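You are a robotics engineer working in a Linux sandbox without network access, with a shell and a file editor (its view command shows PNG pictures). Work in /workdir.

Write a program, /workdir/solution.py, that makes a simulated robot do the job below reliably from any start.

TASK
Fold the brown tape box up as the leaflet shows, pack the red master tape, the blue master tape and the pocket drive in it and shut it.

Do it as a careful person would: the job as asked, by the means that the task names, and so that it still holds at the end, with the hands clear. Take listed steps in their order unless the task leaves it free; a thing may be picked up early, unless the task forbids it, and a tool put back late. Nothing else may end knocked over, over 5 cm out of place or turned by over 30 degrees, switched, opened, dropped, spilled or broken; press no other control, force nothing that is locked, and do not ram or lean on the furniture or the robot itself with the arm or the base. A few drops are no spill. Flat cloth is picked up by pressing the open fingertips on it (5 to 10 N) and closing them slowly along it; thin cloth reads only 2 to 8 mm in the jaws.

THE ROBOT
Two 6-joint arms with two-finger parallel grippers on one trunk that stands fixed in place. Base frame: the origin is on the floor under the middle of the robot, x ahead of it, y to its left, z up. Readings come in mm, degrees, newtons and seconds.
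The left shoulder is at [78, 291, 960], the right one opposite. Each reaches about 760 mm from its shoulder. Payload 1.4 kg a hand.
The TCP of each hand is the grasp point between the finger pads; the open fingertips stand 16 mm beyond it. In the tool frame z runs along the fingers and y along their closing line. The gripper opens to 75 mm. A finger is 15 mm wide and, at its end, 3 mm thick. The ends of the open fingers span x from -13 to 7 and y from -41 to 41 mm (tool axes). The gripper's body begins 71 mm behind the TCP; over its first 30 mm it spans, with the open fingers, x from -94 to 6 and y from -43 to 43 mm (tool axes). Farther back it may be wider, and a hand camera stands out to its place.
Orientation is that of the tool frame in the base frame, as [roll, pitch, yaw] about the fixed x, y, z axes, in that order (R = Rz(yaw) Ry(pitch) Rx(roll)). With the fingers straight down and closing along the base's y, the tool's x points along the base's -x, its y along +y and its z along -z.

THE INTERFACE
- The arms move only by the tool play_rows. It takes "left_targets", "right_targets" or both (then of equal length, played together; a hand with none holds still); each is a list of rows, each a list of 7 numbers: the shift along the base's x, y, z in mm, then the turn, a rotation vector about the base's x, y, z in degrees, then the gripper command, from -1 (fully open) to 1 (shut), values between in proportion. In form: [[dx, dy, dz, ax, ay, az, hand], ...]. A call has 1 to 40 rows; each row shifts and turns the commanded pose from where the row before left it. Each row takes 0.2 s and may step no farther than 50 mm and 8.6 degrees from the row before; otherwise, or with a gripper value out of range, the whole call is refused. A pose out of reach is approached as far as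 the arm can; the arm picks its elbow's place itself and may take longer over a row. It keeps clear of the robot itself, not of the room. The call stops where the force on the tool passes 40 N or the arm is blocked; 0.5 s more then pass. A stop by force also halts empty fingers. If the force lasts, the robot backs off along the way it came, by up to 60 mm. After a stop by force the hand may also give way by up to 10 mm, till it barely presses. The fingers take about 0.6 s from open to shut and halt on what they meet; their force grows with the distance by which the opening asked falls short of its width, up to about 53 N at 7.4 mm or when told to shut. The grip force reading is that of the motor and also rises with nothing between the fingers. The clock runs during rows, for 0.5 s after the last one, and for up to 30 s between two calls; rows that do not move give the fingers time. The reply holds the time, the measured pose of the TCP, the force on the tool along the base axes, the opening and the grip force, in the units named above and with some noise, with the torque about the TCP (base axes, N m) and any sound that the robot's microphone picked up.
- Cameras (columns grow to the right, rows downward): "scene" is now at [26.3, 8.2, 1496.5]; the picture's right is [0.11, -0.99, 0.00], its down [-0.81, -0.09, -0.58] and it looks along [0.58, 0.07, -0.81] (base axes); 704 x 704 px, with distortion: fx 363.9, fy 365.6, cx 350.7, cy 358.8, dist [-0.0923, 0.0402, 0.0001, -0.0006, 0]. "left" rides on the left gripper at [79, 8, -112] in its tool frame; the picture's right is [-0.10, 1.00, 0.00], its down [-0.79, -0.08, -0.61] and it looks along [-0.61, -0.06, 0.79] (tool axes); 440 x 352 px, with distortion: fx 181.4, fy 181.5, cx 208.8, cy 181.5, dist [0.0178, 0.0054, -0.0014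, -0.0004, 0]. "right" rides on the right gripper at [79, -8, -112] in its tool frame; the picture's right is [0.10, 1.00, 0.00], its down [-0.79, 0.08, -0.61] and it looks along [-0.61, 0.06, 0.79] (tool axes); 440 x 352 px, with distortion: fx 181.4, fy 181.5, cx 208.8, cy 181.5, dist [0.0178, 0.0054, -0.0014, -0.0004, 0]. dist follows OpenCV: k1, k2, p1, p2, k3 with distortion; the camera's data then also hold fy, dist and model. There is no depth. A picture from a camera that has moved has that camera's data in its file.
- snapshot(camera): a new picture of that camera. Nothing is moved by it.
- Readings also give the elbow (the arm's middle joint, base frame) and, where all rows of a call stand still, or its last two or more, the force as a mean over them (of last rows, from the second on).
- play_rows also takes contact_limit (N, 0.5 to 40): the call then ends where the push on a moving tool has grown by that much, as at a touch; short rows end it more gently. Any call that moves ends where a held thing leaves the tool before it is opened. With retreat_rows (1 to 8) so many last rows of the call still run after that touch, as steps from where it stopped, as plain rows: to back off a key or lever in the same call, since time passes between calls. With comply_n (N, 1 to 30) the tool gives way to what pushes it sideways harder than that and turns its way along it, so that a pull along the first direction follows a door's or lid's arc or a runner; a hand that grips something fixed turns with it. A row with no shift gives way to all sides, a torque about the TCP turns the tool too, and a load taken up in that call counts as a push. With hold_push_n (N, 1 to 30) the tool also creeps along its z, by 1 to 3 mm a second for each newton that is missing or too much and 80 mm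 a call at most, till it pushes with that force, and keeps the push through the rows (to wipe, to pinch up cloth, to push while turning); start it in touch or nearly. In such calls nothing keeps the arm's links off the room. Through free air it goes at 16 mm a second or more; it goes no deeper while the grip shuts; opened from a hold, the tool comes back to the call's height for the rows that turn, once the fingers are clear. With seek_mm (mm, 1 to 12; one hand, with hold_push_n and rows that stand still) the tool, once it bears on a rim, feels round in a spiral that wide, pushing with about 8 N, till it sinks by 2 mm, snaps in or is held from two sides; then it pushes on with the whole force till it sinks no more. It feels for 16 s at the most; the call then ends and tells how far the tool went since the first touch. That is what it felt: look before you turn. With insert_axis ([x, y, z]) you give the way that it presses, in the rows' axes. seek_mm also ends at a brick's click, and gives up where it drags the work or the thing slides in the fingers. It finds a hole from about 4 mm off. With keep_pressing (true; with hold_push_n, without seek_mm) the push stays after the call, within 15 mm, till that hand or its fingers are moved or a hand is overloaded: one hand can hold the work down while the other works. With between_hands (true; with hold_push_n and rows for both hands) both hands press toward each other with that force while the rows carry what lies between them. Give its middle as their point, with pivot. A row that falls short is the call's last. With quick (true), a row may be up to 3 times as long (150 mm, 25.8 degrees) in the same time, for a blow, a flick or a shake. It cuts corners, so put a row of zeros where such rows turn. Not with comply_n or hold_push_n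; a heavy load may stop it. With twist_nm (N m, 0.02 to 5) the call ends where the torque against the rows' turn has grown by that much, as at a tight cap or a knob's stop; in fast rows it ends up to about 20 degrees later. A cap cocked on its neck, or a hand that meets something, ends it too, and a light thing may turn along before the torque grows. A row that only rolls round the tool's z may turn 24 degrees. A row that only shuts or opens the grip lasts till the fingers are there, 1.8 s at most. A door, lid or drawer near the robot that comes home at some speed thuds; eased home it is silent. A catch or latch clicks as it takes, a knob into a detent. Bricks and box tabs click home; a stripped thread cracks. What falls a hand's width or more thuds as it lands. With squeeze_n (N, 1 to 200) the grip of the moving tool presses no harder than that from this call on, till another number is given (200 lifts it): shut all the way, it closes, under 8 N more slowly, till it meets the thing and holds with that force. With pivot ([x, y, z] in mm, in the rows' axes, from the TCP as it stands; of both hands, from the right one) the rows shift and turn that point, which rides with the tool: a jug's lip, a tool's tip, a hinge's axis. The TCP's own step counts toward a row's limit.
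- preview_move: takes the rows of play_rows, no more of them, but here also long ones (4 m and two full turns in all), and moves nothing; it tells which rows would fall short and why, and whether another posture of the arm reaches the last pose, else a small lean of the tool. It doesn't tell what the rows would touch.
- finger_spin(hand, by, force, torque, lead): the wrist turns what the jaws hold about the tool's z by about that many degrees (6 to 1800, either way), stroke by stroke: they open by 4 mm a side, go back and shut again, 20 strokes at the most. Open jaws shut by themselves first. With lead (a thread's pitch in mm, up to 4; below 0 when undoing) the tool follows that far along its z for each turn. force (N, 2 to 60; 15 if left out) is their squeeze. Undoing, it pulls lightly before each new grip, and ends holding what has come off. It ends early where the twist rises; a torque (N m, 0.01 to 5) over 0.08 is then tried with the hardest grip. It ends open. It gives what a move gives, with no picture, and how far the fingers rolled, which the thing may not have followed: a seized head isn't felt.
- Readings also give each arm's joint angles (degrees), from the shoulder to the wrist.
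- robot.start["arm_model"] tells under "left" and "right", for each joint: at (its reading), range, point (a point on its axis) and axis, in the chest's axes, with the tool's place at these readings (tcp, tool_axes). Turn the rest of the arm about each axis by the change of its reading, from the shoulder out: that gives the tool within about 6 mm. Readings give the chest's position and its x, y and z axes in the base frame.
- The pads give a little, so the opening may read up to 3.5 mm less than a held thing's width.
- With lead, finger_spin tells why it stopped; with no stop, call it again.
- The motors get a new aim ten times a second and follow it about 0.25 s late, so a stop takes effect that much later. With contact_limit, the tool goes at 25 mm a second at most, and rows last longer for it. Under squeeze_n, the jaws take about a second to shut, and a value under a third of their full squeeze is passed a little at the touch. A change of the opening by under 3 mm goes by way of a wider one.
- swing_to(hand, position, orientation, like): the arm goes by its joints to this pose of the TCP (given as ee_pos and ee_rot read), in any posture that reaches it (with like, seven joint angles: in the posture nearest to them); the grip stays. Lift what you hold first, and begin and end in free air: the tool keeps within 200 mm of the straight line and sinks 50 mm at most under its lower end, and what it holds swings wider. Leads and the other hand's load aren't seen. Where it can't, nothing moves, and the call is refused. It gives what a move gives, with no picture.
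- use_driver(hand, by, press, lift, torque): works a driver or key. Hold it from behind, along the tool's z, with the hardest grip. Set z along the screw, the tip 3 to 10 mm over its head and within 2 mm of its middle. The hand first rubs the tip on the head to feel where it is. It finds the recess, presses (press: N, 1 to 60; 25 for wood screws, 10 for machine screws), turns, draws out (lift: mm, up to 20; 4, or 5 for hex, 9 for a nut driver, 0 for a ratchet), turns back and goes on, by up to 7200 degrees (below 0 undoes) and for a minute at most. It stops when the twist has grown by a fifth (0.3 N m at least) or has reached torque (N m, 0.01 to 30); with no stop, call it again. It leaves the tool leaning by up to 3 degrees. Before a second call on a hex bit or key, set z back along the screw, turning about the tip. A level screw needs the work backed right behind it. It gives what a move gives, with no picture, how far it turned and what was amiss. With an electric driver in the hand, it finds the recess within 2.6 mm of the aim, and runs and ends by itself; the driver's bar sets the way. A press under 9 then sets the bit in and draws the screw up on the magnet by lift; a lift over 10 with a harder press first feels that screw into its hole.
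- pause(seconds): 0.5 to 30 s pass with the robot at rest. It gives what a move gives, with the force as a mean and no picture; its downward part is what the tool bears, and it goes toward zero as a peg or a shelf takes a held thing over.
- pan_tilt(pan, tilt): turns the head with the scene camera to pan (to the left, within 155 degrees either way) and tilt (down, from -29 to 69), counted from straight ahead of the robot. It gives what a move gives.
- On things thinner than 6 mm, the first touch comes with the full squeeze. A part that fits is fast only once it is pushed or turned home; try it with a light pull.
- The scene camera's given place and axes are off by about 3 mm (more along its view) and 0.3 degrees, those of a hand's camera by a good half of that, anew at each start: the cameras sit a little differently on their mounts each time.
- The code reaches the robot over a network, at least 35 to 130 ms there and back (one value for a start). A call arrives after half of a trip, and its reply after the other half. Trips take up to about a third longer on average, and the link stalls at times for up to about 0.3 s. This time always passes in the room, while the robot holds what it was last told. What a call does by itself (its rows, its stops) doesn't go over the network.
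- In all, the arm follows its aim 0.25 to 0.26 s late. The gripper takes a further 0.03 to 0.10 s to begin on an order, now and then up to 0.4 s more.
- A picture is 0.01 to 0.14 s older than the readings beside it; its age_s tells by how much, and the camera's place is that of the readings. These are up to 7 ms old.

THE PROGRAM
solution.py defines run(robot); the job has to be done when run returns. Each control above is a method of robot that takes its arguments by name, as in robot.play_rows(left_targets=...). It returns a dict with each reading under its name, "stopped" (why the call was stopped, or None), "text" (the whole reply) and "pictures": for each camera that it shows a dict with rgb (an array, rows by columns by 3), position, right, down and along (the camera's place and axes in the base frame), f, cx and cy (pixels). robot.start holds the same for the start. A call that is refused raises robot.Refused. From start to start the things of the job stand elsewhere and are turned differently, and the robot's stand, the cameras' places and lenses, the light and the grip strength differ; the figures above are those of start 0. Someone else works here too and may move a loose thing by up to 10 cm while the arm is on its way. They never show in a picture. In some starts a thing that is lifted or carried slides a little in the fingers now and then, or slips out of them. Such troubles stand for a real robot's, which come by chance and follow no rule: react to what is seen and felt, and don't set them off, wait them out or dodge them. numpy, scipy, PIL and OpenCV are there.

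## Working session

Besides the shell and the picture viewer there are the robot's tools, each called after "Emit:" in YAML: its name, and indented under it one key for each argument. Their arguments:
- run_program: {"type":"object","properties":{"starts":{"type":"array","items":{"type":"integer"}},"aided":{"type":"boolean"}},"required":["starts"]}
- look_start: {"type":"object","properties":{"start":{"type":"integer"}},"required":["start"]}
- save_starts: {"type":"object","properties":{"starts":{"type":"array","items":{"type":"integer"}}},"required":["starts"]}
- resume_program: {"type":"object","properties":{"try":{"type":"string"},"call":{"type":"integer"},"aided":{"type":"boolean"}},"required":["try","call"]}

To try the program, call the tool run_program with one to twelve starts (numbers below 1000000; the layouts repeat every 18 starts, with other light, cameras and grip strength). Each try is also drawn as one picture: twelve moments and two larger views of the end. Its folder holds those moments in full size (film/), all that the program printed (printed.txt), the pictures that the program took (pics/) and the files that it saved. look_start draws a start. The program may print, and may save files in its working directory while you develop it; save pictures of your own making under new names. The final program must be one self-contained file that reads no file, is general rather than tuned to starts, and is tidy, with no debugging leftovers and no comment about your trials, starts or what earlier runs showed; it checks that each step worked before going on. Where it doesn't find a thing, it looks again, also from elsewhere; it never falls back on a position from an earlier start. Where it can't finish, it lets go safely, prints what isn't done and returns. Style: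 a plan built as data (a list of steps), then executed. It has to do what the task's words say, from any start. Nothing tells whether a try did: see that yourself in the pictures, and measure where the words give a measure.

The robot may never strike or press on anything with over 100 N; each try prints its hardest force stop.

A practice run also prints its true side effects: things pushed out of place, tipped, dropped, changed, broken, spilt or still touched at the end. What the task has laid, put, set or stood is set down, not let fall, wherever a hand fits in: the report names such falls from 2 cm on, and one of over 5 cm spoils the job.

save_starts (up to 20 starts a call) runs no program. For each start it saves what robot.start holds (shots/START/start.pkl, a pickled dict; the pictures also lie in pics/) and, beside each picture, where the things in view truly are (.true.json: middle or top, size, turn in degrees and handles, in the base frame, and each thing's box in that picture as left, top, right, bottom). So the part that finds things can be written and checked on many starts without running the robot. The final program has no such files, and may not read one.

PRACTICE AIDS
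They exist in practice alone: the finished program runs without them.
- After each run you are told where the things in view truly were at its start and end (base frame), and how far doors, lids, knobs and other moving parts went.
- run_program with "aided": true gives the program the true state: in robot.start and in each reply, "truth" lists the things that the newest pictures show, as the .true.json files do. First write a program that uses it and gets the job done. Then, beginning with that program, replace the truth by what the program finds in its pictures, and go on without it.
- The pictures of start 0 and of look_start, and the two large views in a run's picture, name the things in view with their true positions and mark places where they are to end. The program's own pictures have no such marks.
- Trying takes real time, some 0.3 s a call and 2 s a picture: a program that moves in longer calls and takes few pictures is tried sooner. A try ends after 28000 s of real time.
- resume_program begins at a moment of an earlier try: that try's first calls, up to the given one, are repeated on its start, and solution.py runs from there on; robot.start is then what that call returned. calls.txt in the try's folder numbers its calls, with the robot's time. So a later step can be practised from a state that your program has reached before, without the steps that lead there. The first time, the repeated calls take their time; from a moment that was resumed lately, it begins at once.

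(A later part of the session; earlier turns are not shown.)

```bash
cd /workdir && cat src/p3_box.py src/p4_eyes.py
```

```text
# ---------------------------------------------------------------- the box

CARD = 3.0


def mirrored(half):
    return half + [(-x, y) for x, y in half[::-1]]


def box_panels():
    """For each panel of the flat blank: its parent, a point and the axis of its crease, and its outline.

    The box's x runs across it, away from the robot; its y runs from the front wall to the lid.
    """
    panels = {}

    def add(name, parent, pivot, axis, outline):
        panels[name] = (parent, vec(*pivot, 0), vec(*axis, 0), np.array([(x, y, 0.0) for x, y in outline]))

    add("base", None, (0, 0), (1, 0), mirrored([(91.5, -97), (91.5, 96)]))
    add("front wall", "base", (0, -97), (-1, 0), mirrored([(93, -148), (93, -97)]))
    add("wall top", "front wall", (0, -148), (-1, 0), mirrored([(90, -154.5), (90, -148)]))
    add("inner wall", "wall top", (0, -154.5), (-1, 0),
        mirrored([(32, -204.5), (33, -207.5), (67, -207.5), (68, -204.5), (87, -204.5), (89.5, -154.5)]))
    add("back wall", "base", (0, 96), (1, 0), mirrored([(92, 96), (92, 147)]))
    add("lid", "back wall", (0, 147), (1, 0), mirrored([(87.5, 147), (87.5, 331)]))
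    add("flap", "lid", (0, 331), (1, 0), mirrored([(82, 331), (71, 371)]))
    for s, name in ((1, "far"), (-1, "near")):
        def sided(outline):
            return [(s * x, y) for x, y in outline][::s]
        add(name + " side", "base", (s * 91.5, 0), (0, -s), sided([(91.5, -93.5), (143, -93.5), (143, 93), (91.5, 93)]))
        add(name + " front ear", name + " side", (0, -93.5), (-1, 0),
            sided([(94.5, -154), (131.5, -154), (141.5, -134), (141.5, -93.5), (94.5, -93.5)]))
        add(name + " back ear", name + " side", (0, 93), (1, 0),
            sided([(94.5, 93), (141.1, 93), (141.1, 131.5), (131.3, 151), (94.5, 151)]))
        add(name + " wing", "lid", (s * 86.5, 0), (0, -s),
            sided([(86.5, 151), (104, 160), (119, 178), (130, 199), (130, 306), (86.5, 323)]))
    return panels


PANELS = box_panels()
CREASES = [name for name in PANELS if name != "base"]


def placed_panels(angles):
    """The frame of each panel's middle plane in the box's frame, for the angles of the creases."""
    frames = {"base": Frame(Z * CARD / 2, np.eye(3))}
    for name, angle in zip(CREASES, angles):
        parent, pivot, axis, _ = PANELS[name]
        bend, above = turn(axis * angle), frames[parent]
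        frames[name] = Frame(above.origin + above.axes @ (pivot - bend @ pivot), above.axes @ bend)
    return frames


def rim_points(outline, step=6.0):
    """Points along an outline, with its direction at each."""
    points, directions = [], []
    for a, b in zip(outline, np.roll(outline, -1, 0)):
        length = np.linalg.norm(b - a)
        count = int(length / step)
        points += [a + (b - a) * (i + 0.5) / count for i in range(count)]
        directions += [(b - a) / length] * count
    return np.array(points), np.array(directions)


RIMS = {name: rim_points(panel[3]) for name, panel in PANELS.items()}


def on_table(pose):
    return Frame(vec(*pose[:2], TABLE), rz(pose[2]))


# ---------------------------------------------------------------- seeing

def gripper_parts(opening, laden):
    """Corners, in the tool frame, of convex pieces that cover a gripper and what it holds."""
    parts = [[(x, y, z) for x in (-94, 8) for y in (-49, 49) for z in (-69, -108)],
             [(x, y, z) for x in (-78, -10) for y in (-34, 34) for z in (-100, -160)]]
    if laden:
        parts.append([(x, y, z) for x in (-58, 58) for y in (-32, 32) for z in (4, 25)])
    for s in (1, -1):
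        levels = ((-6, 3, 4, 17), (-27, 4, 10, -10), (-78, 7, 26, -75))
        parts.append([(x, s * (opening / 2 + y), z) for low, high, thick, z in levels for x in (low, high) for y in (-1, thick)])
    return [np.array(part, float) for part in parts]


CUBE = np.array([(x, y, z) for x in (-1, 1) for y in (-1, 1) for z in (-1, 1)], float)


class View:
    """A picture, with the arms' readings at its time."""

    def __init__(self, camera, picture, rig):
        self.camera, self.picture = camera, picture
        self.rgb = picture["rgb"].astype(np.float32)
        self.joints = {hand: rig.joints(hand) for hand in HANDS}
        self.openings = {hand: rig.width(hand) for hand in HANDS}
        self.laden = {hand: rig.laden(hand) for hand in HANDS}
        u, _, vt = np.linalg.svd(np.stack([picture[name] for name in ("right", "down", "along")], 1))
        self.given = Frame(picture["position"], u @ vt)
        self.brown = cv2.GaussianBlur(self.rgb[..., 0] - 0.55 * self.rgb[..., 2], (0, 0), 0.7)
        self.light = cv2.GaussianBlur(self.rgb[..., 0], (0, 0), 2.0) + 25

    def pixels(self, points):
        """Where points, given in the camera's frame, show."""
        p = self.picture
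        depth = np.maximum(points[..., 2], 8.0)
        x, y = points[..., 0] / depth, points[..., 1] / depth
        k1, k2, p1, p2, _ = p["dist"]
        r = np.minimum(x * x + y * y, 2.5)
        scale = 1 + k1 * r + k2 * r * r
        return np.stack([p["f"] * (x * scale + 2 * p1 * x * y + p2 * (r + 2 * x * x)) + p["cx"],
                         p["fy"] * (y * scale + p1 * (r + 2 * y * y) + 2 * p2 * x * y) + p["cy"]], -1)

    def blank_mask(self):
        return np.zeros(self.rgb.shape[:2], np.uint8)

    def paint(self, mask, points):
        """Fills the convex hull of points, given in the camera's frame."""
        points = points[points[:, 2] > 8]
        if len(points) > 2:
            hull = cv2.convexHull(np.round(np.clip(self.pixels(points), -4000, 4000) * 4).astype(np.int32))
            cv2.fillConvexPoly(mask, hull, 1, shift=2)


def sample(image, pixels, order=1, outside=0.0):
    return map_coordinates(image, [pixels[..., 1], pixels[..., 0]], order=order, cval=outside)


class Outline:
    """Points on the box's silhouette in a view, for a camera pose in the box's frame and the creases' angles."""

    def __init__(self, view, camera, angles, hidden):
        self.view, frames, covered = view, placed_panels(angles), view.blank_mask()
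        found = []
        for index, (name, frame) in enumerate(frames.items()):
            points, directions = RIMS[name]
            seen = frame.seen_from(camera)
            body = np.vstack([points, PANELS[name][3][np.abs(PANELS[name][3][:, 1] + 207.5) > 0.1]])
            view.paint(covered, seen.world(np.vstack([body + Z * CARD / 2, body - Z * CARD / 2])))
            middle = view.pixels(seen.world(points))
            along = view.pixels(seen.world(points + directions)) - middle
            scale = np.linalg.norm(along, axis=1) + 1e-9
            normal = along[:, ::-1] * vec(1, -1) / scale[:, None] * np.sign(seen.origin @ seen.axes[:, 2])
            outward = np.sign(((view.pixels(seen.world(points + Z)) - middle) * normal).sum(1))
            face = np.where(outward * frame.axes[2, 2] < -0.7, -outward, outward)
            usable = (seen.world(points)[:, 2] > 40) & (scale > 0.1)
            found.append(np.column_stack([np.full(len(points), index), points + np.outer(face, Z) * CARD / 2, normal,
                                          np.minimum(1.0, 1.5 * scale), directions])[usable])
        found = np.vstack(found)
        self.panel, self.points, self.normals, self.weights = found[:, 0].astype(int), found[:, 1:4], found[:, 4:6], found[:, 6]
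        self.directions = found[:, 7:]
        pixels = self.pixels(camera, angles)
        keep = np.ones(len(pixels), bool)
        for reach in (3.0, 5.0):
            keep &= sample(covered, pixels + reach * self.normals, 0) == 0
        for reach in (-3.0, 3.0):
            keep &= sample(hidden, pixels + reach * self.normals, 0, 1) == 0
        for name in ("panel", "points", "normals", "weights", "directions"):
            setattr(self, name, getattr(self, name)[keep])
        self.at, self.hidden = pixels[keep], hidden

    def in_box(self, angles, vectors, are_points=1):
        frames = list(placed_panels(angles).values())
        axes, origins = np.array([f.axes for f in frames]), np.array([f.origin for f in frames])
        return np.einsum("nij,nj->ni", axes[self.panel], vectors) + are_points * origins[self.panel]

    def pixels(self, camera, angles):
        return self.view.pixels(camera.local(self.in_box(angles, self.points)))

    def profiles(self, reach):
        """How sharply card ends, from 0 to 1, at each half pixel along each point's normal."""
        offsets = np.arange(-reach - 1, reach + 1.1, 0.5)
        pixels = self.at[:, None] + self.normals[:, None] * offsets[:, None]
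        brown = sample(self.view.brown, pixels)
        clear = sample(self.hidden, pixels, 0, 1) == 0
        drop = (brown[:, :-4] - brown[:, 4:]) * clear[:, :-4] * clear[:, 4:]
        return offsets[2:-2], drop, np.tanh(np.maximum(drop, 0) / (0.16 * sample(self.view.light, pixels[:, 2:-2], outside=25)))

    def edges(self, reach):
        """For each point, how far along its normal the nearest edge lies, and how much that counts."""
        offsets, drop, sharp = self.profiles(reach + 1)
        peak = np.clip((np.maximum(drop, 0) * np.exp(-0.5 * (offsets / reach) ** 2)).argmax(1), 1, len(offsets) - 2)
        before, best, after = (drop[np.arange(len(peak)), peak + k] for k in (-1, 0, 1))
        between = np.clip(0.5 * (before - after) / np.minimum(before - 2 * best + after, -1e-6), -1, 1)
        return offsets[peak] + 0.5 * between, self.weights * sharp[np.arange(len(peak)), peak] ** 2

    def crosswise(self, angles):
        """For each point, how much its edge runs across the box rather than along it."""
        return np.clip(2 - 2 * self.in_box(angles, self.directions, 0)[:, 1] ** 2, 0, 1)

    def support(self, reach=1.5):
        """For each point, how well the picture shows an edge there."""
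        return self.profiles(reach)[2].max(1) if len(self.at) else np.zeros(0)


ITEMS = {"pocket drive": (96.0, 50.0), "red tape": (80.0, 58.0), "blue tape": (80.0, 58.0)}
THICK = 16.0
MAT_DEPTH = 320.0

POSE, ANGLES = slice(0, 3), slice(3, 17)
ARM = {"left": slice(17, 29), "right": slice(29, 41)}
MOUNT = {"left": slice(41, 47), "right": slice(47, 53), "scene": slice(53, 59)}
STATES, UNKNOWNS = 59, 21
ARM_SPREAD = vec(1.0, 1.0, 1.2, 2.5, 2.0, 2.0, 0.08, 0.15, 0.4, 14, 10, 8)


class Eyes:
    """A Kalman filter over the box's pose, its creases, and the errors of the arms and cameras."""

    def __init__(self, rig):
        self.rig, self.state, spread = rig, np.zeros(STATES), np.full(STATES, 0.02)
        for hand in HANDS:
            self.state[ARM[hand]][6:9] = 0.03, 0.25, 0.5
            spread[ARM[hand]] = ARM_SPREAD
            spread[MOUNT[hand]] = 1.3, 1.3, 1.8, 0.17, 0.17, 0.17
            rig.errors[hand] = self.state[ARM[hand]]
        spread[MOUNT["scene"]] = 2.5, 2.5, 3.5, 0.25, 0.25, 0.25
        self.covariance = np.diag(spread ** 2)
        self.random = np.random.default_rng(0)

    @property
    def pose(self):
        return self.state[POSE].copy()

    @property
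    def box(self):
        return on_table(self.pose)

    def angle(self, crease):
        return self.state[ANGLES][CREASES.index(crease)]

    def expect(self, index, value, spread):
        self.state[index] = value
        self.covariance[index, :] = self.covariance[:, index] = 0
        self.covariance[index, index] = spread ** 2

    def folded(self, crease, angle, spread=3.0):
        self.expect(ANGLES.start + CREASES.index(crease), angle, spread)

    def moved(self, pose=None, spread=4.0):
        """The box was touched, or put at a pose."""
        if pose is not None:
            self.state[POSE] = pose
        self.covariance[POSE, POSE] += np.diag(vec(spread, spread, spread / 3) ** 2)

    def doubt(self, amount):
        """Lets the box's pose, its folded creases and the arms' errors drift by some share of their usual range."""
        self.moved(spread=12 * amount)
        self.covariance[ANGLES, ANGLES] += np.diag((np.abs(self.state[ANGLES]) > 2) * (7 * amount) ** 2)
        for hand in HANDS:
            self.covariance[ARM[hand], ARM[hand]] += np.diag((0.4 * amount * ARM_SPREAD) ** 2)

    def take(self, camera):
        self.rig.wait(0.5)
        return View(camera, self.rig.robot.snapshot(camera=camera)["pictures"][camera], self.rig)

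    def camera(self, view, state=None):
        """Where a view's camera truly is."""
        state = self.state if state is None else state
        frame = view.given
        if view.camera in HANDS:
            q = view.joints[view.camera]
            read, true = Frame(*forward(view.camera, q)[:2]), Frame(*true_pose(view.camera, q, state[ARM[view.camera]]))
            mount = frame.seen_from(read)
            frame = Frame(true.at(*mount.origin), true.axes @ mount.axes)
        return frame.nudged(state[MOUNT[view.camera]])

    def hidden(self, view):
        """The part of a view that the robot itself covers."""
        mask, camera = view.blank_mask(), self.camera(view)
        if view.camera == "scene":
            view.paint(mask, camera.local(np.array([(x, y, 960) for x in (-40, 130) for y in np.linspace(-360, 360, 7)])))
        for hand in HANDS:
            errors = self.state[ARM[hand]]
            tcp, axes, joints, _ = forward(hand, bent(hand, view.joints[hand], errors))
            tool = Frame(tcp + errors[9:12], axes).seen_from(camera)
            parts = gripper_parts(view.openings[hand], view.laden[hand])
            if hand != view.camera:
                parts.append(np.vstack([vec(85, 0, -118) + 28 * CUBE, vec(-10, 0, -135) + 14 * CUBE]))
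                for a, b, radius in zip(joints[1:4], joints[2:5], (48, 42, 42)):
                    ends = camera.local(np.array([a, b]) + errors[9:12])
                    view.paint(mask, np.vstack([end + radius * CUBE for end in np.linspace(*ends, 4)]))
            for part in parts:
                view.paint(mask, tool.world(part))
        return cv2.dilate(mask, np.ones((5, 5), np.uint8))

    def outline(self, view, angles=None):
        return Outline(view, self.camera(view).seen_from(self.box), self.state[ANGLES] if angles is None else angles,
                       self.hidden(view))

    def fit(self, view, crease=None, candidates=(None,)):
        """Fits the box's silhouette to a view, trying a crease at several angles; says whether the box was found."""
        hidden, trials = self.hidden(view), []
        for candidate in candidates:
            if crease:
                self.folded(crease, candidate, 7.0)
            trials.append(self.trial(view, hidden))
        _, state, covariance = max(trials, key=lambda trial: trial[0])
        if state is None:
            return False
        self.state[:], self.covariance = state, covariance
        return True

    def trial(self, view, hidden):
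        """The score of the best silhouette near the expected one, and the filter's state and covariance with it."""
        failure = -np.inf, None, None
        seen = lambda state: self.camera(view, state).seen_from(on_table(state[POSE]))
        camera, angles = seen(self.state), self.state[ANGLES].copy()
        # The unknowns: a nudge of the camera, changes of the angles, and how far blur shifts all edges.
        link = np.zeros((UNKNOWNS, STATES))
        for i, step in enumerate(0.01 * np.eye(STATES)):
            other = seen(self.state + step).seen_from(camera)
            link[:6, i] = np.r_[other.origin, turn_of(other.axes)] / 0.01
        link[6:-1, ANGLES] = np.eye(len(CREASES))
        jitter = vec(0.6, 0.6, 0.6, 0.25, 0.25, 0.25) * (0.25 if view.camera == "scene" else 1.0)
        prior = link @ self.covariance @ link.T + np.diag(np.r_[jitter, np.zeros(len(CREASES)), 0.4] ** 2)
        firmness, change = np.linalg.inv(prior), np.zeros(UNKNOWNS)
        for reach in (None, 6.0, 4.0, 2.5, 2.0):
            outline = Outline(view, camera.nudged(change), angles + change[6:-1], hidden)
            if len(outline.at) < 25:
                return failure
            shift = lambda c: ((outline.pixels(camera.nudged(c), angles + c[6:-1]) - outline.at) * outline.normals).sum(1) + c[-1]
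            slopes = np.stack([(shift(change + 0.05 * e) - change[-1]) / 0.05 for e in np.eye(UNKNOWNS)], 1)
            if reach is None:
                change = self.search(outline, slopes, prior)
                continue
            edge, trust = outline.edges(reach)
            step = np.zeros(UNKNOWNS)
            for _ in range(6):
                weights = 0.6 * trust / (1 + ((edge - change[-1] - slopes @ step) / (0.35 * reach)) ** 2) ** 2
                information = slopes.T @ (slopes * weights[:, None]) + firmness
                step = np.linalg.solve(information, slopes.T @ (weights * (edge - change[-1])) - firmness @ change)
            change = change + step
        support, surprise = outline.support(), change @ firmness @ change
        crosswise = outline.crosswise(angles + change[6:-1])
        shares = [(share @ support + 2) / (share.sum() + 2) for share in outline.weights * np.array([crosswise, 1 - crosswise])]
        self.last = shares, surprise, len(support)  # DEV
        if min(shares) < 0.45 or np.mean(shares) < 0.55 or surprise > 80:
            return failure
        gain = self.covariance @ link.T @ firmness
        return (outline.weights @ (support - 0.45) - 0.1 * surprise, self.state + gain @ change,
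                self.covariance - gain @ (prior - np.linalg.inv(information)) @ gain.T)

    def search(self, outline, slopes, prior):
        """The change, among those that the prior allows, that lays the most points on edges."""
        reach = float(np.clip(np.ceil(3 * np.sqrt(np.einsum("ij,jk,ik->i", slopes, prior, slopes)).max()), 4, 45))
        offsets, _, sharp = outline.profiles(reach)
        root, middle, spread = np.linalg.cholesky(prior), np.zeros(UNKNOWNS), 1.3 * np.eye(UNKNOWNS)
        for blur in np.geomspace(reach / 6, 0.8, 7):
            soft = cv2.GaussianBlur(cv2.dilate(sharp, np.ones((1, 2 * int(blur) + 1))), (0, 1), 2 * blur) * outline.weights[:, None]
            trials = middle + self.random.normal(size=(1200, UNKNOWNS)) @ spread.T
            index = np.clip(np.round((trials @ (slopes @ root).T - offsets[0]) * 2), 0, len(offsets) - 1).astype(int)
            scores = soft[np.arange(len(soft)), index].sum(1) - 0.3 * (trials ** 2).sum(1)
            best = trials[np.argsort(-scores)[:60]]
            middle, spread = best.mean(0), np.linalg.cholesky(1.3 * np.cov(best.T) + 1e-4 * np.eye(UNKNOWNS))
        return root @ middle

    def overhead(self, view, image, frame, count, pitch, height):
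        """An image of a view, redrawn as from above at a height, count cells to each side of a frame's origin."""
        line = pitch * np.arange(-count, count + 1, dtype=np.float32)
        plane = frame.seen_from(self.camera(view))
        origin, axes = plane.at(0, 0, height).astype(np.float32), plane.axes.astype(np.float32)
        pixels = view.pixels(origin + line[:, None, None] * axes[:, 0] + line[:, None] * axes[:, 1]).astype(np.float32)
        return cv2.remap(image, pixels, None, cv2.INTER_LINEAR)

    def match(self, view, names, centre, reach, pitch, yaws):
        """For each named item, the score and the pose of its best match near a centre."""
        image = np.dstack([np.log(view.rgb + 20), 1 - self.hidden(view)]).astype(np.float32)
        cells, margin = int(reach / pitch), int(64 / pitch)
        line, best = pitch * np.arange(-cells - margin, cells + margin + 1), {name: (-np.inf, None) for name in names}
        size = lambda length: 2 * int(length / pitch / 2) + 1
        step = max(1, int(round((2.5 if view.camera == "scene" else 1.5) / pitch)))

        def at(plane, x, y):
            i, j = (margin + int(round(d / pitch)) for d in (x, y))
            return plane[i:i + 2 * cells + 1, j:j + 2 * cells + 1]
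        for yaw in yaws:
            frame = on_table((*centre, yaw))
            eye = frame.local(self.camera(view).origin)
            foot, top = (self.overhead(view, image, frame, cells + margin, pitch, height) for height in (0, THICK))
            edges = {}
            for axis in (0, 1):
                sharp = []
                for plane in (foot, top):
                    smooth = cv2.blur(plane, (size(20), 1) if axis == 0 else (1, size(20)))
                    ahead, behind = np.roll(smooth, step, axis), np.roll(smooth, -step, axis)
                    change = cv2.transform(cv2.absdiff(ahead, behind), np.array([[1, 1, 1, 0]], np.float32))
                    sharp.append(np.where(ahead[..., 3] + behind[..., 3] > 1.9, change / (change + 0.25), 0.3))
                for sign in (1, -1):
                    faces_eye = np.expand_dims(sign * (eye[axis] - line) > 0, 1 - axis)
                    edges[axis, sign] = np.where(faces_eye, *sharp)
            patch = cv2.blur(top, (size(12), size(50)))
            label, body = at(patch, 0, 14), at(patch, 0, -14)
            lighter = (label[..., :3].sum(-1) > body[..., :3].sum(-1))[..., None]
            label, body = np.where(lighter, label, body), np.where(lighter, body, label)
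            tint = body[..., 0] - body[..., 1] - label[..., 0] + label[..., 1]
            strip = cv2.blur(top[..., 1], (size(4), size(32)))
            lettering = np.minimum(at(strip, 0, 10), at(strip, 0, -10)) - at(strip, 0, 0)
            colours = {"pocket drive": np.minimum(0.03 + 2 * lettering, label[..., 2] - np.log(72)),
                       "red tape": np.minimum(tint, body[..., 0] - body[..., 1] - 0.2),
                       "blue tape": np.minimum(0.1 - tint, body[..., 2] - body[..., 0] - 0.2)}
            x, y = (line[margin:-margin] + (frame.origin @ frame.axes)[axis] for axis in (0, 1))
            unlikely = np.maximum(0.8 - np.minimum(label[..., 3], body[..., 3]), 0) + np.maximum(np.hypot(x[:, None], y) - 780, 0) / 300
            for name in names:
                sides = []
                for (axis, sign), edge in edges.items():
                    out, along = ITEMS[name][axis] / 2, ITEMS[name][1 - axis] / 2 - 12
                    spots = np.linspace(-along, along, 2 + 2 * axis)
                    sides.append(sum(at(edge, *(sign * out, spot)[::1 - 2 * axis]) - 0.5 * at(edge, *(sign * (out + 10), spot)[::1 - 2 * axis])
                                     for spot in spots) / len(spots))
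                score = (sum(sides) / 4 + np.minimum.reduce(sides)) / 2 + 2 * np.minimum(colours[name] - 0.15, 0) - unlikely
                if score.max() > best[name][0]:
                    cell = np.array(np.unravel_index(score.argmax(), score.shape))
                    best[name] = float(score.max()), vec(*frame.at(*(pitch * (cell - cells)))[:2], yaw)
        return best

    def refine(self, view, name, pose, reach=16.0):
        """The score and the pose of an item's best match near a place."""
        _, pose = self.match(view, [name], pose[:2], reach, 1.5, np.arange(0, 180, 3.0))[name]
        return self.match(view, [name], pose[:2], 5.0, 1.0, pose[2] + np.arange(-3, 3.1, 1.0))[name]

    def locate(self, view):
        """Searches the whole desk for the box, as it is now folded."""
        middle, cells, pitch, margin = vec(440, 130), 75, 4.0, 110
        image = self.overhead(view, np.dstack([view.brown, view.light, 1 - self.hidden(view)]), on_table((*middle, 0)),
                              cells + margin, pitch, CARD)
        brown, clear = cv2.GaussianBlur(image[..., 0], (0, 0), 1.0), cv2.erode(image[..., 2], np.ones((5, 5)))
        slope = np.stack(np.gradient(brown), -1) * (clear / (0.05 * image[..., 1] + 1e-3))[..., None]
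        ways = [np.tanh(-slope @ vec(cosd(a), sind(a))).astype(np.float32) for a in range(0, 360, 15)]
        camera, best = self.camera(view), (-np.inf, None)
        rows = columns = 2 * cells + 1
        for yaw in np.arange(-60, 61, 2.0):
            box = on_table((*middle, yaw))
            outline = Outline(view, camera.seen_from(box), self.state[ANGLES], view.blank_mask())
            rays = box.world(outline.in_box(self.state[ANGLES], outline.points)) - camera.origin
            spots = camera.origin + rays * (TABLE + CARD - camera.origin[2]) / rays[:, 2:]
            planes = np.cross(camera.axes[:, :2] @ (outline.normals[:, ::-1] * vec(-1, 1)).T, rays.T, axis=0).T
            score = np.zeros((rows, columns), np.float32)
            for (i, j), plane in zip(np.round((spots - box.origin)[:, :2] / pitch).astype(int) + margin, planes):
                score += ways[int(round(atan2d(plane[1], plane[0]) / 15)) % 24][i:i + rows, j:j + columns]
            if score.max() / len(spots) > best[0]:
                cell = np.array(np.unravel_index(score.argmax(), score.shape))
                best = score.max() / len(spots), (*(middle + pitch * (cell - cells)), yaw)
        if np.any(np.abs(best[1] - self.pose) > (10, 10, 4)):
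            for index, (value, spread) in enumerate(zip(best[1], (8.0, 8.0, 3.0))):
                self.expect(index, value, spread)
        return self.fit(view)

    def desk_edge(self, view):
        """The x of the desk's near edge, from the two long edges of the mat that lies along it."""
        middle, cells, pitch = 440.0, 160, 2.5
        image = self.overhead(view, np.dstack([np.log(view.rgb[..., 2] + 20), 1 - self.hidden(view)]),
                              on_table((middle, -150, 0)), cells, pitch, 0)
        rise = (np.tanh(2 * (image[4:, :, 0] - image[:-4, :, 0])) * (image[4:, :, 1] * image[:-4, :, 1] > 0.9)).sum(1)
        depth = int(MAT_DEPTH / pitch)
        both = rise[depth:] + 0.5 * cv2.dilate(rise, np.ones((7, 1))).ravel()[:-depth]
        return middle + pitch * (both.argmax() + 2 - cells)
```

```bash
cd /workdir && cat src/p5_job.py src/p6_fold.py
```

```text
# ---------------------------------------------------------------- what is known of the scene

class Job:
    """The robot, and where the box and the things are."""

    def __init__(self, robot):
        self.rig = Rig(robot)
        self.eyes = Eyes(self.rig)
        self.items, self.packed, self.desk_edge = {}, [], None

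    @property
    def box(self):
        return self.eyes.box

    def overview(self):
        """Finds the box with the head's camera, the hands out of the way."""
        self.rig.park(*HANDS)
        for amount in (0.3, 1.0):
            view = self.eyes.take("scene")
            self.eyes.doubt(amount)
            found = self.eyes.locate(view)
            check(self, view, found, 'overview')  # DEV
            if found:
                return view
        raise Trouble("the box is not to be seen")

    def find_items(self):
        """Finds the things that are not yet packed."""
        names = [name for name in ITEMS if name not in self.packed]
        view = self.overview()
        for name, (_, pose) in self.eyes.match(view, names, vec(500, -170), 380, 2.5, np.arange(0, 180, 6.0)).items():
            score, self.items[name] = self.eyes.refine(view, name, pose)
            check_item(self, view, name, score, self.items[name])  # DEV
            if score < 0.3:
                raise Trouble("the %s is not to be seen" % name)

    def look(self, hand, crease=None, candidates=(None,)):
        """Brings the box's pose and the arm's errors up to date with a hand's camera."""
        view = self.eyes.take(hand)
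        for amount in (0.12, 1.0):
            self.eyes.doubt(amount)
            found = self.eyes.fit(view, crease, candidates)
            check(self, view, found, crease or '')  # DEV
            if found:
                return
        raise Trouble("the box is not where it was")

    def approach(self, hand, aim, crease=None, candidates=(None,), height=75.0):
        """Takes a hand to the goal that aim gives, and looks, until the box is seen where it was taken to be."""
        for _ in range(3):
            goal = aim()
            self.rig.travel(height, **{hand: goal})
            self.look(hand, crease, candidates)
            if np.linalg.norm(aim().place - goal.place) < 15:
                return
        raise Trouble("the box does not keep still")

    def station(self, purpose):
        """The pose of the box at which the hands reach what they have to, with the box well on the desk."""
        if purpose == "folding":
            return vec(max(402, self.desk_edge + 60), 128, 12 if self.desk_edge < 175 else 6 if self.desk_edge < 275 else 0)
        return vec(max(400, self.desk_edge + 70), 15, 0)


def survey(job):
    """Finds the desk, the box and the things, and learns the arms' errors from the hands' views of the blank."""
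    job.desk_edge = job.eyes.desk_edge(job.overview())
    say('desk', job.desk_edge)  # DEV
    for height, spin in ((140, 0), (100, 80)):
        job.rig.travel(**{hand: Goal(vec(340, y, TABLE + height), rz(-side_of(hand) * spin) @ DOWN, OPEN)
                          for hand, y in (("left", 230), ("right", -70))})
        for hand in HANDS:
            job.look(hand)
    job.find_items()


# ---------------------------------------------------------------- pressing and sliding

def press_down(goal, force):
    """Sinks gently from above a goal and builds up a push."""
    return [goal.but(place=goal.place + 12 * Z, pace=16.0), goal.but(pace=6.0), goal.but(force=-force * Z, rows=4)]


def lift_off(rig, hand, height=30.0):
    goal = rig.goal[hand].eased()
    rig.go(hand, goal, goal.but(place=goal.place + 8 * Z, rows=1), goal.but(place=goal.place + height * Z, rows=1, pace=25.0))


def slide(rig, hand, goal, shift, push, grip):
    """Presses the fingertips on a flat thing and drags it along; grip is the share of the push that friction takes."""
    pulling = goal.but(force=push * (grip * unit(shift) - Z), rows=2)
    end = pulling.but(place=goal.place + shift, pace=12.0)
    rig.go(hand, *press_down(goal, push), pulling, end, end.but(rows=2))
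    rig.go(hand, end.but(place=vec(*rig.where(hand, goal.point)[:2], goal.place[2]), force=-push * Z, rows=2))
    lift_off(rig, hand)


def hold_down(job, hand, y, push, lean):
    """Presses the shut fingertips on the box, the hand leaning away from the other one."""
    goal = lambda height: Goal(job.box.at(0, y, height), job.box.axes @ rx(-side_of(hand) * lean) @ DOWN, 0)
    job.approach(hand, lambda: goal(70))
    job.rig.go(hand, *press_down(goal(1), push))


def shift_box(job, pose):
    """Takes the box by a standing wall and slides it to a pose."""
    rig, eyes = job.rig, job.eyes

    def way(grip):
        _, x, y, spin = grip
        start = eyes.pose
        count = int(max(2, np.linalg.norm(pose[:2] - start[:2]) / 40, abs(pose[2] - start[2]) / 6))
        return [Goal(frame.at(x, y, 30), frame.axes @ rz(spin) @ DOWN, 0, pace=16.0)
                for frame in map(on_table, np.linspace(start, pose, count + 1))]
    grips = [("right", 0, -94, 0), ("left", 0, -94, 0)] * int(eyes.angle("inner wall") > 60)
    grips += [(hand, side * 92, y, spin) for side, name in ((1, "far side"), (-1, "near side")) if eyes.angle(name) > 70
              for hand in HANDS for y in (30, 0, 55, -40) for spin in (-90, 90)]
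    for _ in range(4):
        if np.all(np.abs(eyes.pose - pose) < (9, 14, 3.5)):
            return
        usable = [grip for grip in grips if all(rig.reaches(grip[0], goal, 8) and goal.place[0] > 255 for goal in way(grip))]
        if not usable:
            drag_box(job, pose)
            continue
        hand, first = usable[0][0], lambda: way(usable[0])[0]
        over = lambda: first().but(place=first().place + 45 * Z, opening=40)
        job.approach(hand, over)
        path = way(usable[0])
        rig.go(hand, over(), path[0].but(opening=40))
        rig.go(hand, path[0], path[0].but(rows=3), *path[1:], path[-1].but(rows=2))
        rig.go(hand, path[-1].but(opening=40, rows=2), path[-1].but(opening=40, place=path[-1].place + 45 * Z))
        eyes.moved(pose, 6.0)
        job.overview()
    raise Trouble("the box would not slide into place")


def drag_box(job, pose):
    """Presses on the base and drags the box some way toward a pose."""
    rig = job.rig

    def goal(height):
        spot = job.box.at(0, 55, height)
        outward = atan2d(*(spot - shoulder("left"))[1::-1])
        leaning = [Goal(spot, rz(outward) @ ry(-lean) @ rz(-90) @ DOWN, 0) for lean in (0, 10, 20, 30, 40)]
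        return next((goal for goal in leaning if rig.reaches("left", goal, 25)), leaning[-1])
    job.approach("left", lambda: goal(70))
    shift = on_table(pose).at(0, 55) - job.box.at(0, 55)
    slide(rig, "left", goal(1), shift * min(1.0, 130 / np.linalg.norm(shift)), 7.0, 0.55)
    job.eyes.moved(spread=30.0)
    job.overview()


def bring_box(job, purpose):
    shift_box(job, job.station(purpose))


# ---------------------------------------------------------------- folding panels up

PUSH, SEAT = 24.0, 15.0
PINCHES = {"far side": ((91.5, 10, 0), 51.5, -90), "near side": ((-91.5, -10, 180), 51.5, -90),
           "far wing": ((86.5, 255, 0), 43.5, -90), "near wing": ((-86.5, 255, 180), 43.5, -90),
           "flap": ((-35, 331, 90), 40.0, 0)}


class Pinch:
    """Folds a panel with one hand: one fingertip presses the card inside the crease, the other takes the panel's edge."""

    def __init__(self, job, crease):
        self.job, self.rig, self.hand = job, job.rig, "left"
        self.spot, self.span, self.spin = PINCHES[crease]
        self.lean = None

    def goal(self, inset, tilt, width, order, push=0.0, inward=0.0, outer=0.0, height=0.0, **timing):
        """The inner fingertip stands inset from the crease; the hand leans inward by tilt."""
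        frame, upright = self.job.box.child(*self.spot), self.job.box.axes @ rz(self.spin) @ DOWN
        out, along = frame.axes[:, 0], frame.axes[:, 1]
        tips = [fingertip(side * np.sign(upright[:, 1] @ out), width) for side in (-1, 1)]
        return Goal(frame.at(-inset, 0, height), turn(-tilt * along) @ upright, order, tips[0],
                    [(tips[0], -push * Z - inward * out), (tips[1], -outer * Z)], **timing)

    def lookout(self):
        return self.goal(70, 0, OPEN, OPEN, height=72)

    def possible(self):
        """Whether the arm reaches the panel where the box now lies; settles how far the hand will lean."""
        reaches = lambda inset, tilt: self.rig.reaches(self.hand, self.goal(inset, tilt, OPEN, OPEN), 10)
        self.lean = next((lean for lean in (35.0, 32.0, 29.0) if reaches(18, lean) and reaches(60, lean)), None)
        return bool(self.lean) and reaches(18, -3) and self.goal(18, -3, OPEN, OPEN).about(TIP).place[0] > 280

    def width_for(self, inset, bend, tilt):
        """The opening at which the outer finger holds the panel at an angle, by its edge or, farther on, by its face."""
        if bend <= 90 + tilt:
            return self.span * cosd(bend - tilt) + inset * cosd(tilt) + 1.5 * sind(bend - 2 * tilt)
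        return (inset * sind(bend) + 1.5 * cosd(bend) + 1.5) / sind(bend - tilt)

    def stroke(self, angle, final):
        """Bends a panel on from its set angle, to final degrees if it stands steep enough for that."""
        rig, hand = self.rig, self.hand
        edge = self.span * cosd(angle)
        inset = min(60.0, OPEN - 5 - edge)
        seat = self.goal(inset, -3, OPEN, OPEN)
        rig.go(hand, seat.but(place=seat.place + 72 * Z), seat.but(place=seat.place + 9 * Z, pace=16.0), seat.but(pace=5.0),
               self.goal(inset, -3, OPEN, OPEN, SEAT, outer=4.0 * (angle < 8), rows=4), squeeze=200)
        if angle < 55:
            tilt, bend = self.lift(angle, inset, edge)
            bends = np.linspace(bend + 8, 125, 3) if bend - tilt > 58 and bend < 115 else []
        else:
            tilt, bends = self.lean, np.r_[np.linspace(angle + 10, 75 + self.lean, 5), np.linspace(90 + self.lean, final, 4)]
        way = []
        for bend in bends:
            lean = np.clip(bend - 65, 0, self.lean)
            width = min(OPEN, self.width_for(inset, bend, lean))
            way.append(self.goal(inset, lean, width, width - 1, PUSH, 3, pace=12.0))
        if way:
            rig.goal[hand] = rig.goal[hand].but(opening=rig.width(hand) - 1)
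            rig.go(hand, *way, way[-1].but(rows=8 if angle < 55 else 24), squeeze=200 if angle >= 55 else 25)
            say('  over %.0f' % way[-1].opening, rig.width(hand), REC.angles())  # DEV
        self.leave(inset, tilt)

    def lift(self, angle, inset, edge):
        """Shuts the jaws on a low panel's edge and raises it by leaning the hand; gives the lean and the panel's angle."""
        rig, hand = self.rig, self.hand
        shut = self.goal(inset, -3, inset + edge, inset + edge - 16, SEAT, 1, 3 * (angle < 8))
        rig.goal[hand] = rig.goal[hand].but(opening=shut.opening)
        rig.go(hand, shut.but(rows=3), shut.but(rows=2), squeeze=11)
        held = float(np.clip(rig.width(hand) - edge, inset - 6, inset + 5))
        w0 = rig.width(hand)  # DEV
        tilt = 16.0 if angle < 2.5 else self.lean
        way = []
        for lean in np.linspace(-3, tilt, 2 + int(tilt / 8)):
            bend = lean + np.degrees(np.arcsin(min(1.0, sind(angle) + held / self.span * sind(lean))))
            width = self.width_for(held, bend, lean)
            way.append(self.goal(inset, lean, width, width - 4 - lean / 8, PUSH, 3, pace=6.5, rows=3 if lean < 0 else 1))
        rig.goal[hand] = rig.goal[hand].but(opening=way[0].opening)
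        rig.go(hand, *way, way[-1].but(rows=1 if angle < 12 or angle > 30 else 10), squeeze=20)
        say('  lift from %.0f: shut %.1f (%.1f) want %.0f w %.1f (%.1f) g %.0f' % (angle, w0, inset + edge, bend, rig.width(hand), width, rig.reading['left_grasp_force']), REC.angles())  # DEV
        return tilt, bend

    def leave(self, inset, tilt):
        """Opens the jaws as the hand comes upright, so that the panel springs back freely."""
        width = self.rig.width(self.hand)
        self.rig.goal[self.hand] = self.goal(inset, tilt, width, width, PUSH * 0.8)
        self.rig.go(self.hand, self.goal(inset, tilt / 2, OPEN, OPEN, PUSH / 2, rows=4, pace=16.0),
                    self.goal(inset, 0, OPEN, OPEN, rows=2, pace=16.0), self.goal(inset, -3, OPEN, OPEN, height=9),
                    self.goal(inset, -3, OPEN, OPEN, height=72))


def fold_panel(job, crease, target):
    """Bends a panel over, stroke by stroke, until it stays at an angle when let go."""
    pinch, eyes = Pinch(job, crease), job.eyes
    final, was_steep = 1.5 * target + 17, False
    for _ in range(14):
        before = eyes.angle(crease)
        job.approach(pinch.hand, pinch.lookout, crease, np.arange(max(0, before - 10), min(before + 60, 115), 12.0))
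        angle = max(0.0, eyes.angle(crease))
        if angle >= target - 3:
            return
        if not pinch.possible():
            raise Trouble("the %s is out of reach" % crease)
        final += 1.3 * (target - angle) * was_steep
        was_steep = angle >= 55
        pinch.stroke(angle, final)
        eyes.moved()
    raise Trouble("the %s does not stay up" % crease)


def fold_first_side(job):
    """Folds up whichever side the hand can work on, dragging the blank nearer if it reaches neither."""
    for _ in range(6):
        for crease in sorted(("near side", "far side"), key=lambda side: -round(job.eyes.angle(side) / 20)):
            if Pinch(job, crease).possible():
                return fold_panel(job, crease, 90)
        drag_box(job, job.station("folding") + vec(20, 30, 0))
    raise Trouble("the sides are out of reach")


def fold_second_side(job):
    bring_box(job, "folding")
    fold_panel(job, min(("near side", "far side"), key=job.eyes.angle), 90)


def fold_lid_panel(job, crease, target, purpose):
    bring_box(job, purpose)
    fold_panel(job, crease, target)


def fold_ears(job):
    bring_box(job, "folding")
    hold_down(job, "right", -185, 12, 35)
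    for end, which in ((1, "back"), (-1, "front")):
        for side, where in ((1, "far"), (-1, "near")):
            fold_ear(job, "%s %s ear" % (where, which), side, end)
    lift_off(job.rig, "right", 50)


def fold_ear(job, crease, side, end, target=148.0):
    """Grips an ear and turns it round its crease; side and end are the signs of its x and y."""
    rig, hand = job.rig, "left"
    sense, arm = side * end, 46.0 if side > 0 else 28.0

    def goal(angle, opening, height=28.0):
        place = vec(side * 92, end * 93.5, height) + rz(sense * angle) @ Y * end * arm
        return Goal(job.box.at(*place), job.box.axes @ rz(sense * (angle - 90)) @ DOWN, opening, pace=16.0)
    start = job.eyes.angle(crease) - 4
    if start > 60:
        return
    first = next((angle for angle in np.arange(start, 90, 3.0) if rig.reaches(hand, goal(angle, 0))), None)
    if first is None:
        raise Trouble("the %s is out of reach" % crease)
    wide = min(OPEN, 36 + first - start)
    job.approach(hand, lambda: goal(first, wide, 72))
    rig.go(hand, goal(first, wide, 72), goal(first, wide))
    rig.go(hand, goal(first, 0).but(rows=3), *[goal(angle, 0) for angle in np.linspace(first, target, 15)], goal(target, 0).but(rows=14))
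    say('  ear', first, rig.width(hand), REC.angles())  # DEV
    rig.go(hand, *[goal(angle, 0) for angle in np.linspace(target, 95, 6)[1:]], goal(92, 26).but(rows=2), goal(92, 26, 72).but(pace=25.0))
    job.eyes.folded(crease, 82, 5.0)
    job.eyes.moved(spread=2.0)


# ---------------------------------------------------------------- the front wall

FLEX = 0.3      # mm that a fingertip gives way for each newton, unseen by the readings


def follow(job, hand, goals, gain=0.15, most=8.0, sideways=1.0):
    """Goes through goals one call at a time and adds force where the hand lags behind."""
    rig, extra = job.rig, np.zeros(3)
    for goal in goals:
        for _ in range(3):
            rig.go(hand, goal.but(force=goal.force + extra))
            lag = (goal.place + FLEX * (goal.force + extra) - rig.where(hand, goal.point)) * vec(sideways, sideways, 1)
            tell(job, hand, 'follow x%s' % (job.box.axes.T @ extra)[1:])  # DEV
            extra = np.clip(extra + gain * lag, -most, most)
            if np.linalg.norm(lag) < 7:
                break


def fold_front(job):
    bring_box(job, "folding")
    raise_front(job)
    hold_down(job, "left", 20, 22, 20)
    roll_front(job)
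    lift_off(job.rig, "left", 70)
    for crease in ("front wall", "wall top", "inner wall", "near front ear", "far front ear"):
        job.eyes.folded(crease, 90, 1.5)
    job.overview()


def raise_front(job):
    """The left hand lifts the box by an ear so that the right one gets under the inner wall."""
    rig = job.rig
    grip = lambda height, opening: Goal(job.box.at(-64, -95.5, height), job.box.axes @ DOWN, opening)
    under = lambda y, z: Goal(job.box.at(-10, y, z), job.box.axes @ rx(40) @ DOWN, 0, pace=16.0)
    job.approach("right", lambda: under(-222, 60))
    job.approach("left", lambda: grip(72, 30))
    rig.move(left=[grip(28, 30), grip(28, 0).but(rows=3), grip(54, 0).but(pace=10.0)], right=[under(-222, 6)])
    tell(job, 'left', 'lifted'); REC.snapshot(camera='scene')  # DEV
    rig.go("right", under(-187, 6))
    tell(job, 'right', 'under')  # DEV
    rig.go("left", grip(36, 0).but(pace=8.0), grip(36, 30).but(rows=2), grip(78, 30))
    job.eyes.folded("front wall", 4, 5.0)
    job.eyes.moved()


def roll_front(job):
    rig, box = job.rig, job.box

    def pushing(hinge, lever, angle, lean, width, force, slant=0.0):
        """The inner fingertip on the outer face of a wall that points along angle from the hinge."""
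        along, normal = vec(0, -cosd(angle), sind(angle)), vec(0, sind(angle), cosd(angle))
        point = fingertip(1, width + 3)
        push = force * vec(0, sind(angle + slant), cosd(angle + slant))
        return Goal(box.at(*(vec(-10, *hinge) + lever * along - 3 * normal)), box.axes @ rx(lean) @ DOWN, width, point,
                    [(point, box.axes @ push)], pace=12.0)
    low, top = (-97, 1.5), (-94.5, 54)
    rig.go("right", *[pushing(low, 90, angle, 40, 0, 3) for angle in (8, 20, 32, 44)])
    tell(job, 'right', 'lift')  # DEV
    rig.go("right", *[pushing(low, 92, angle, 35, width, 3) for angle, width in ((56, 10), (68, 30), (80, 50), (92, 62))])
    tell(job, 'right', 'up')  # DEV
    follow(job, "right", [pushing(top, 42, angle, lean, 62, 6.5, slant) for angle, lean, slant in
                          ((115, 30, 0), (135, 24, 10), (155, 18, 20), (172, 12, 8), (188, 7, -8))], sideways=0.5)
    REC.snapshot(camera='scene')  # DEV

    def closing(angle, push):
        width = 9.5 + 39 * -cosd(angle) + 3 * (angle < 260)
        outer, inner = fingertip(-1, width), fingertip(1, width)
        return Goal(box.at(-10, -99.5 - 2 * (angle < 240), 52.5 + 39 * sind(angle)), box.axes @ DOWN, width, outer, [(inner, -push * Z)], pace=8.0)
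    follow(job, "right", [closing(angle, push) for angle, push in ((200, 10), (212, 10), (225, 9), (240, 7), (255, 5))], sideways=0.0)
    rig.go("right", closing(270, 2).but(opening=0, rows=3), closing(270, 2).but(opening=0, rows=4))
    tell(job, 'right', 'shut')  # DEV
    loose = closing(270, 0).about(TIP).but(opening=26, rows=3)
    rig.go("right", loose, loose.but(place=loose.place + 70 * Z, pace=25.0, rows=1))
    tell(job, 'right', 'off')  # DEV
```

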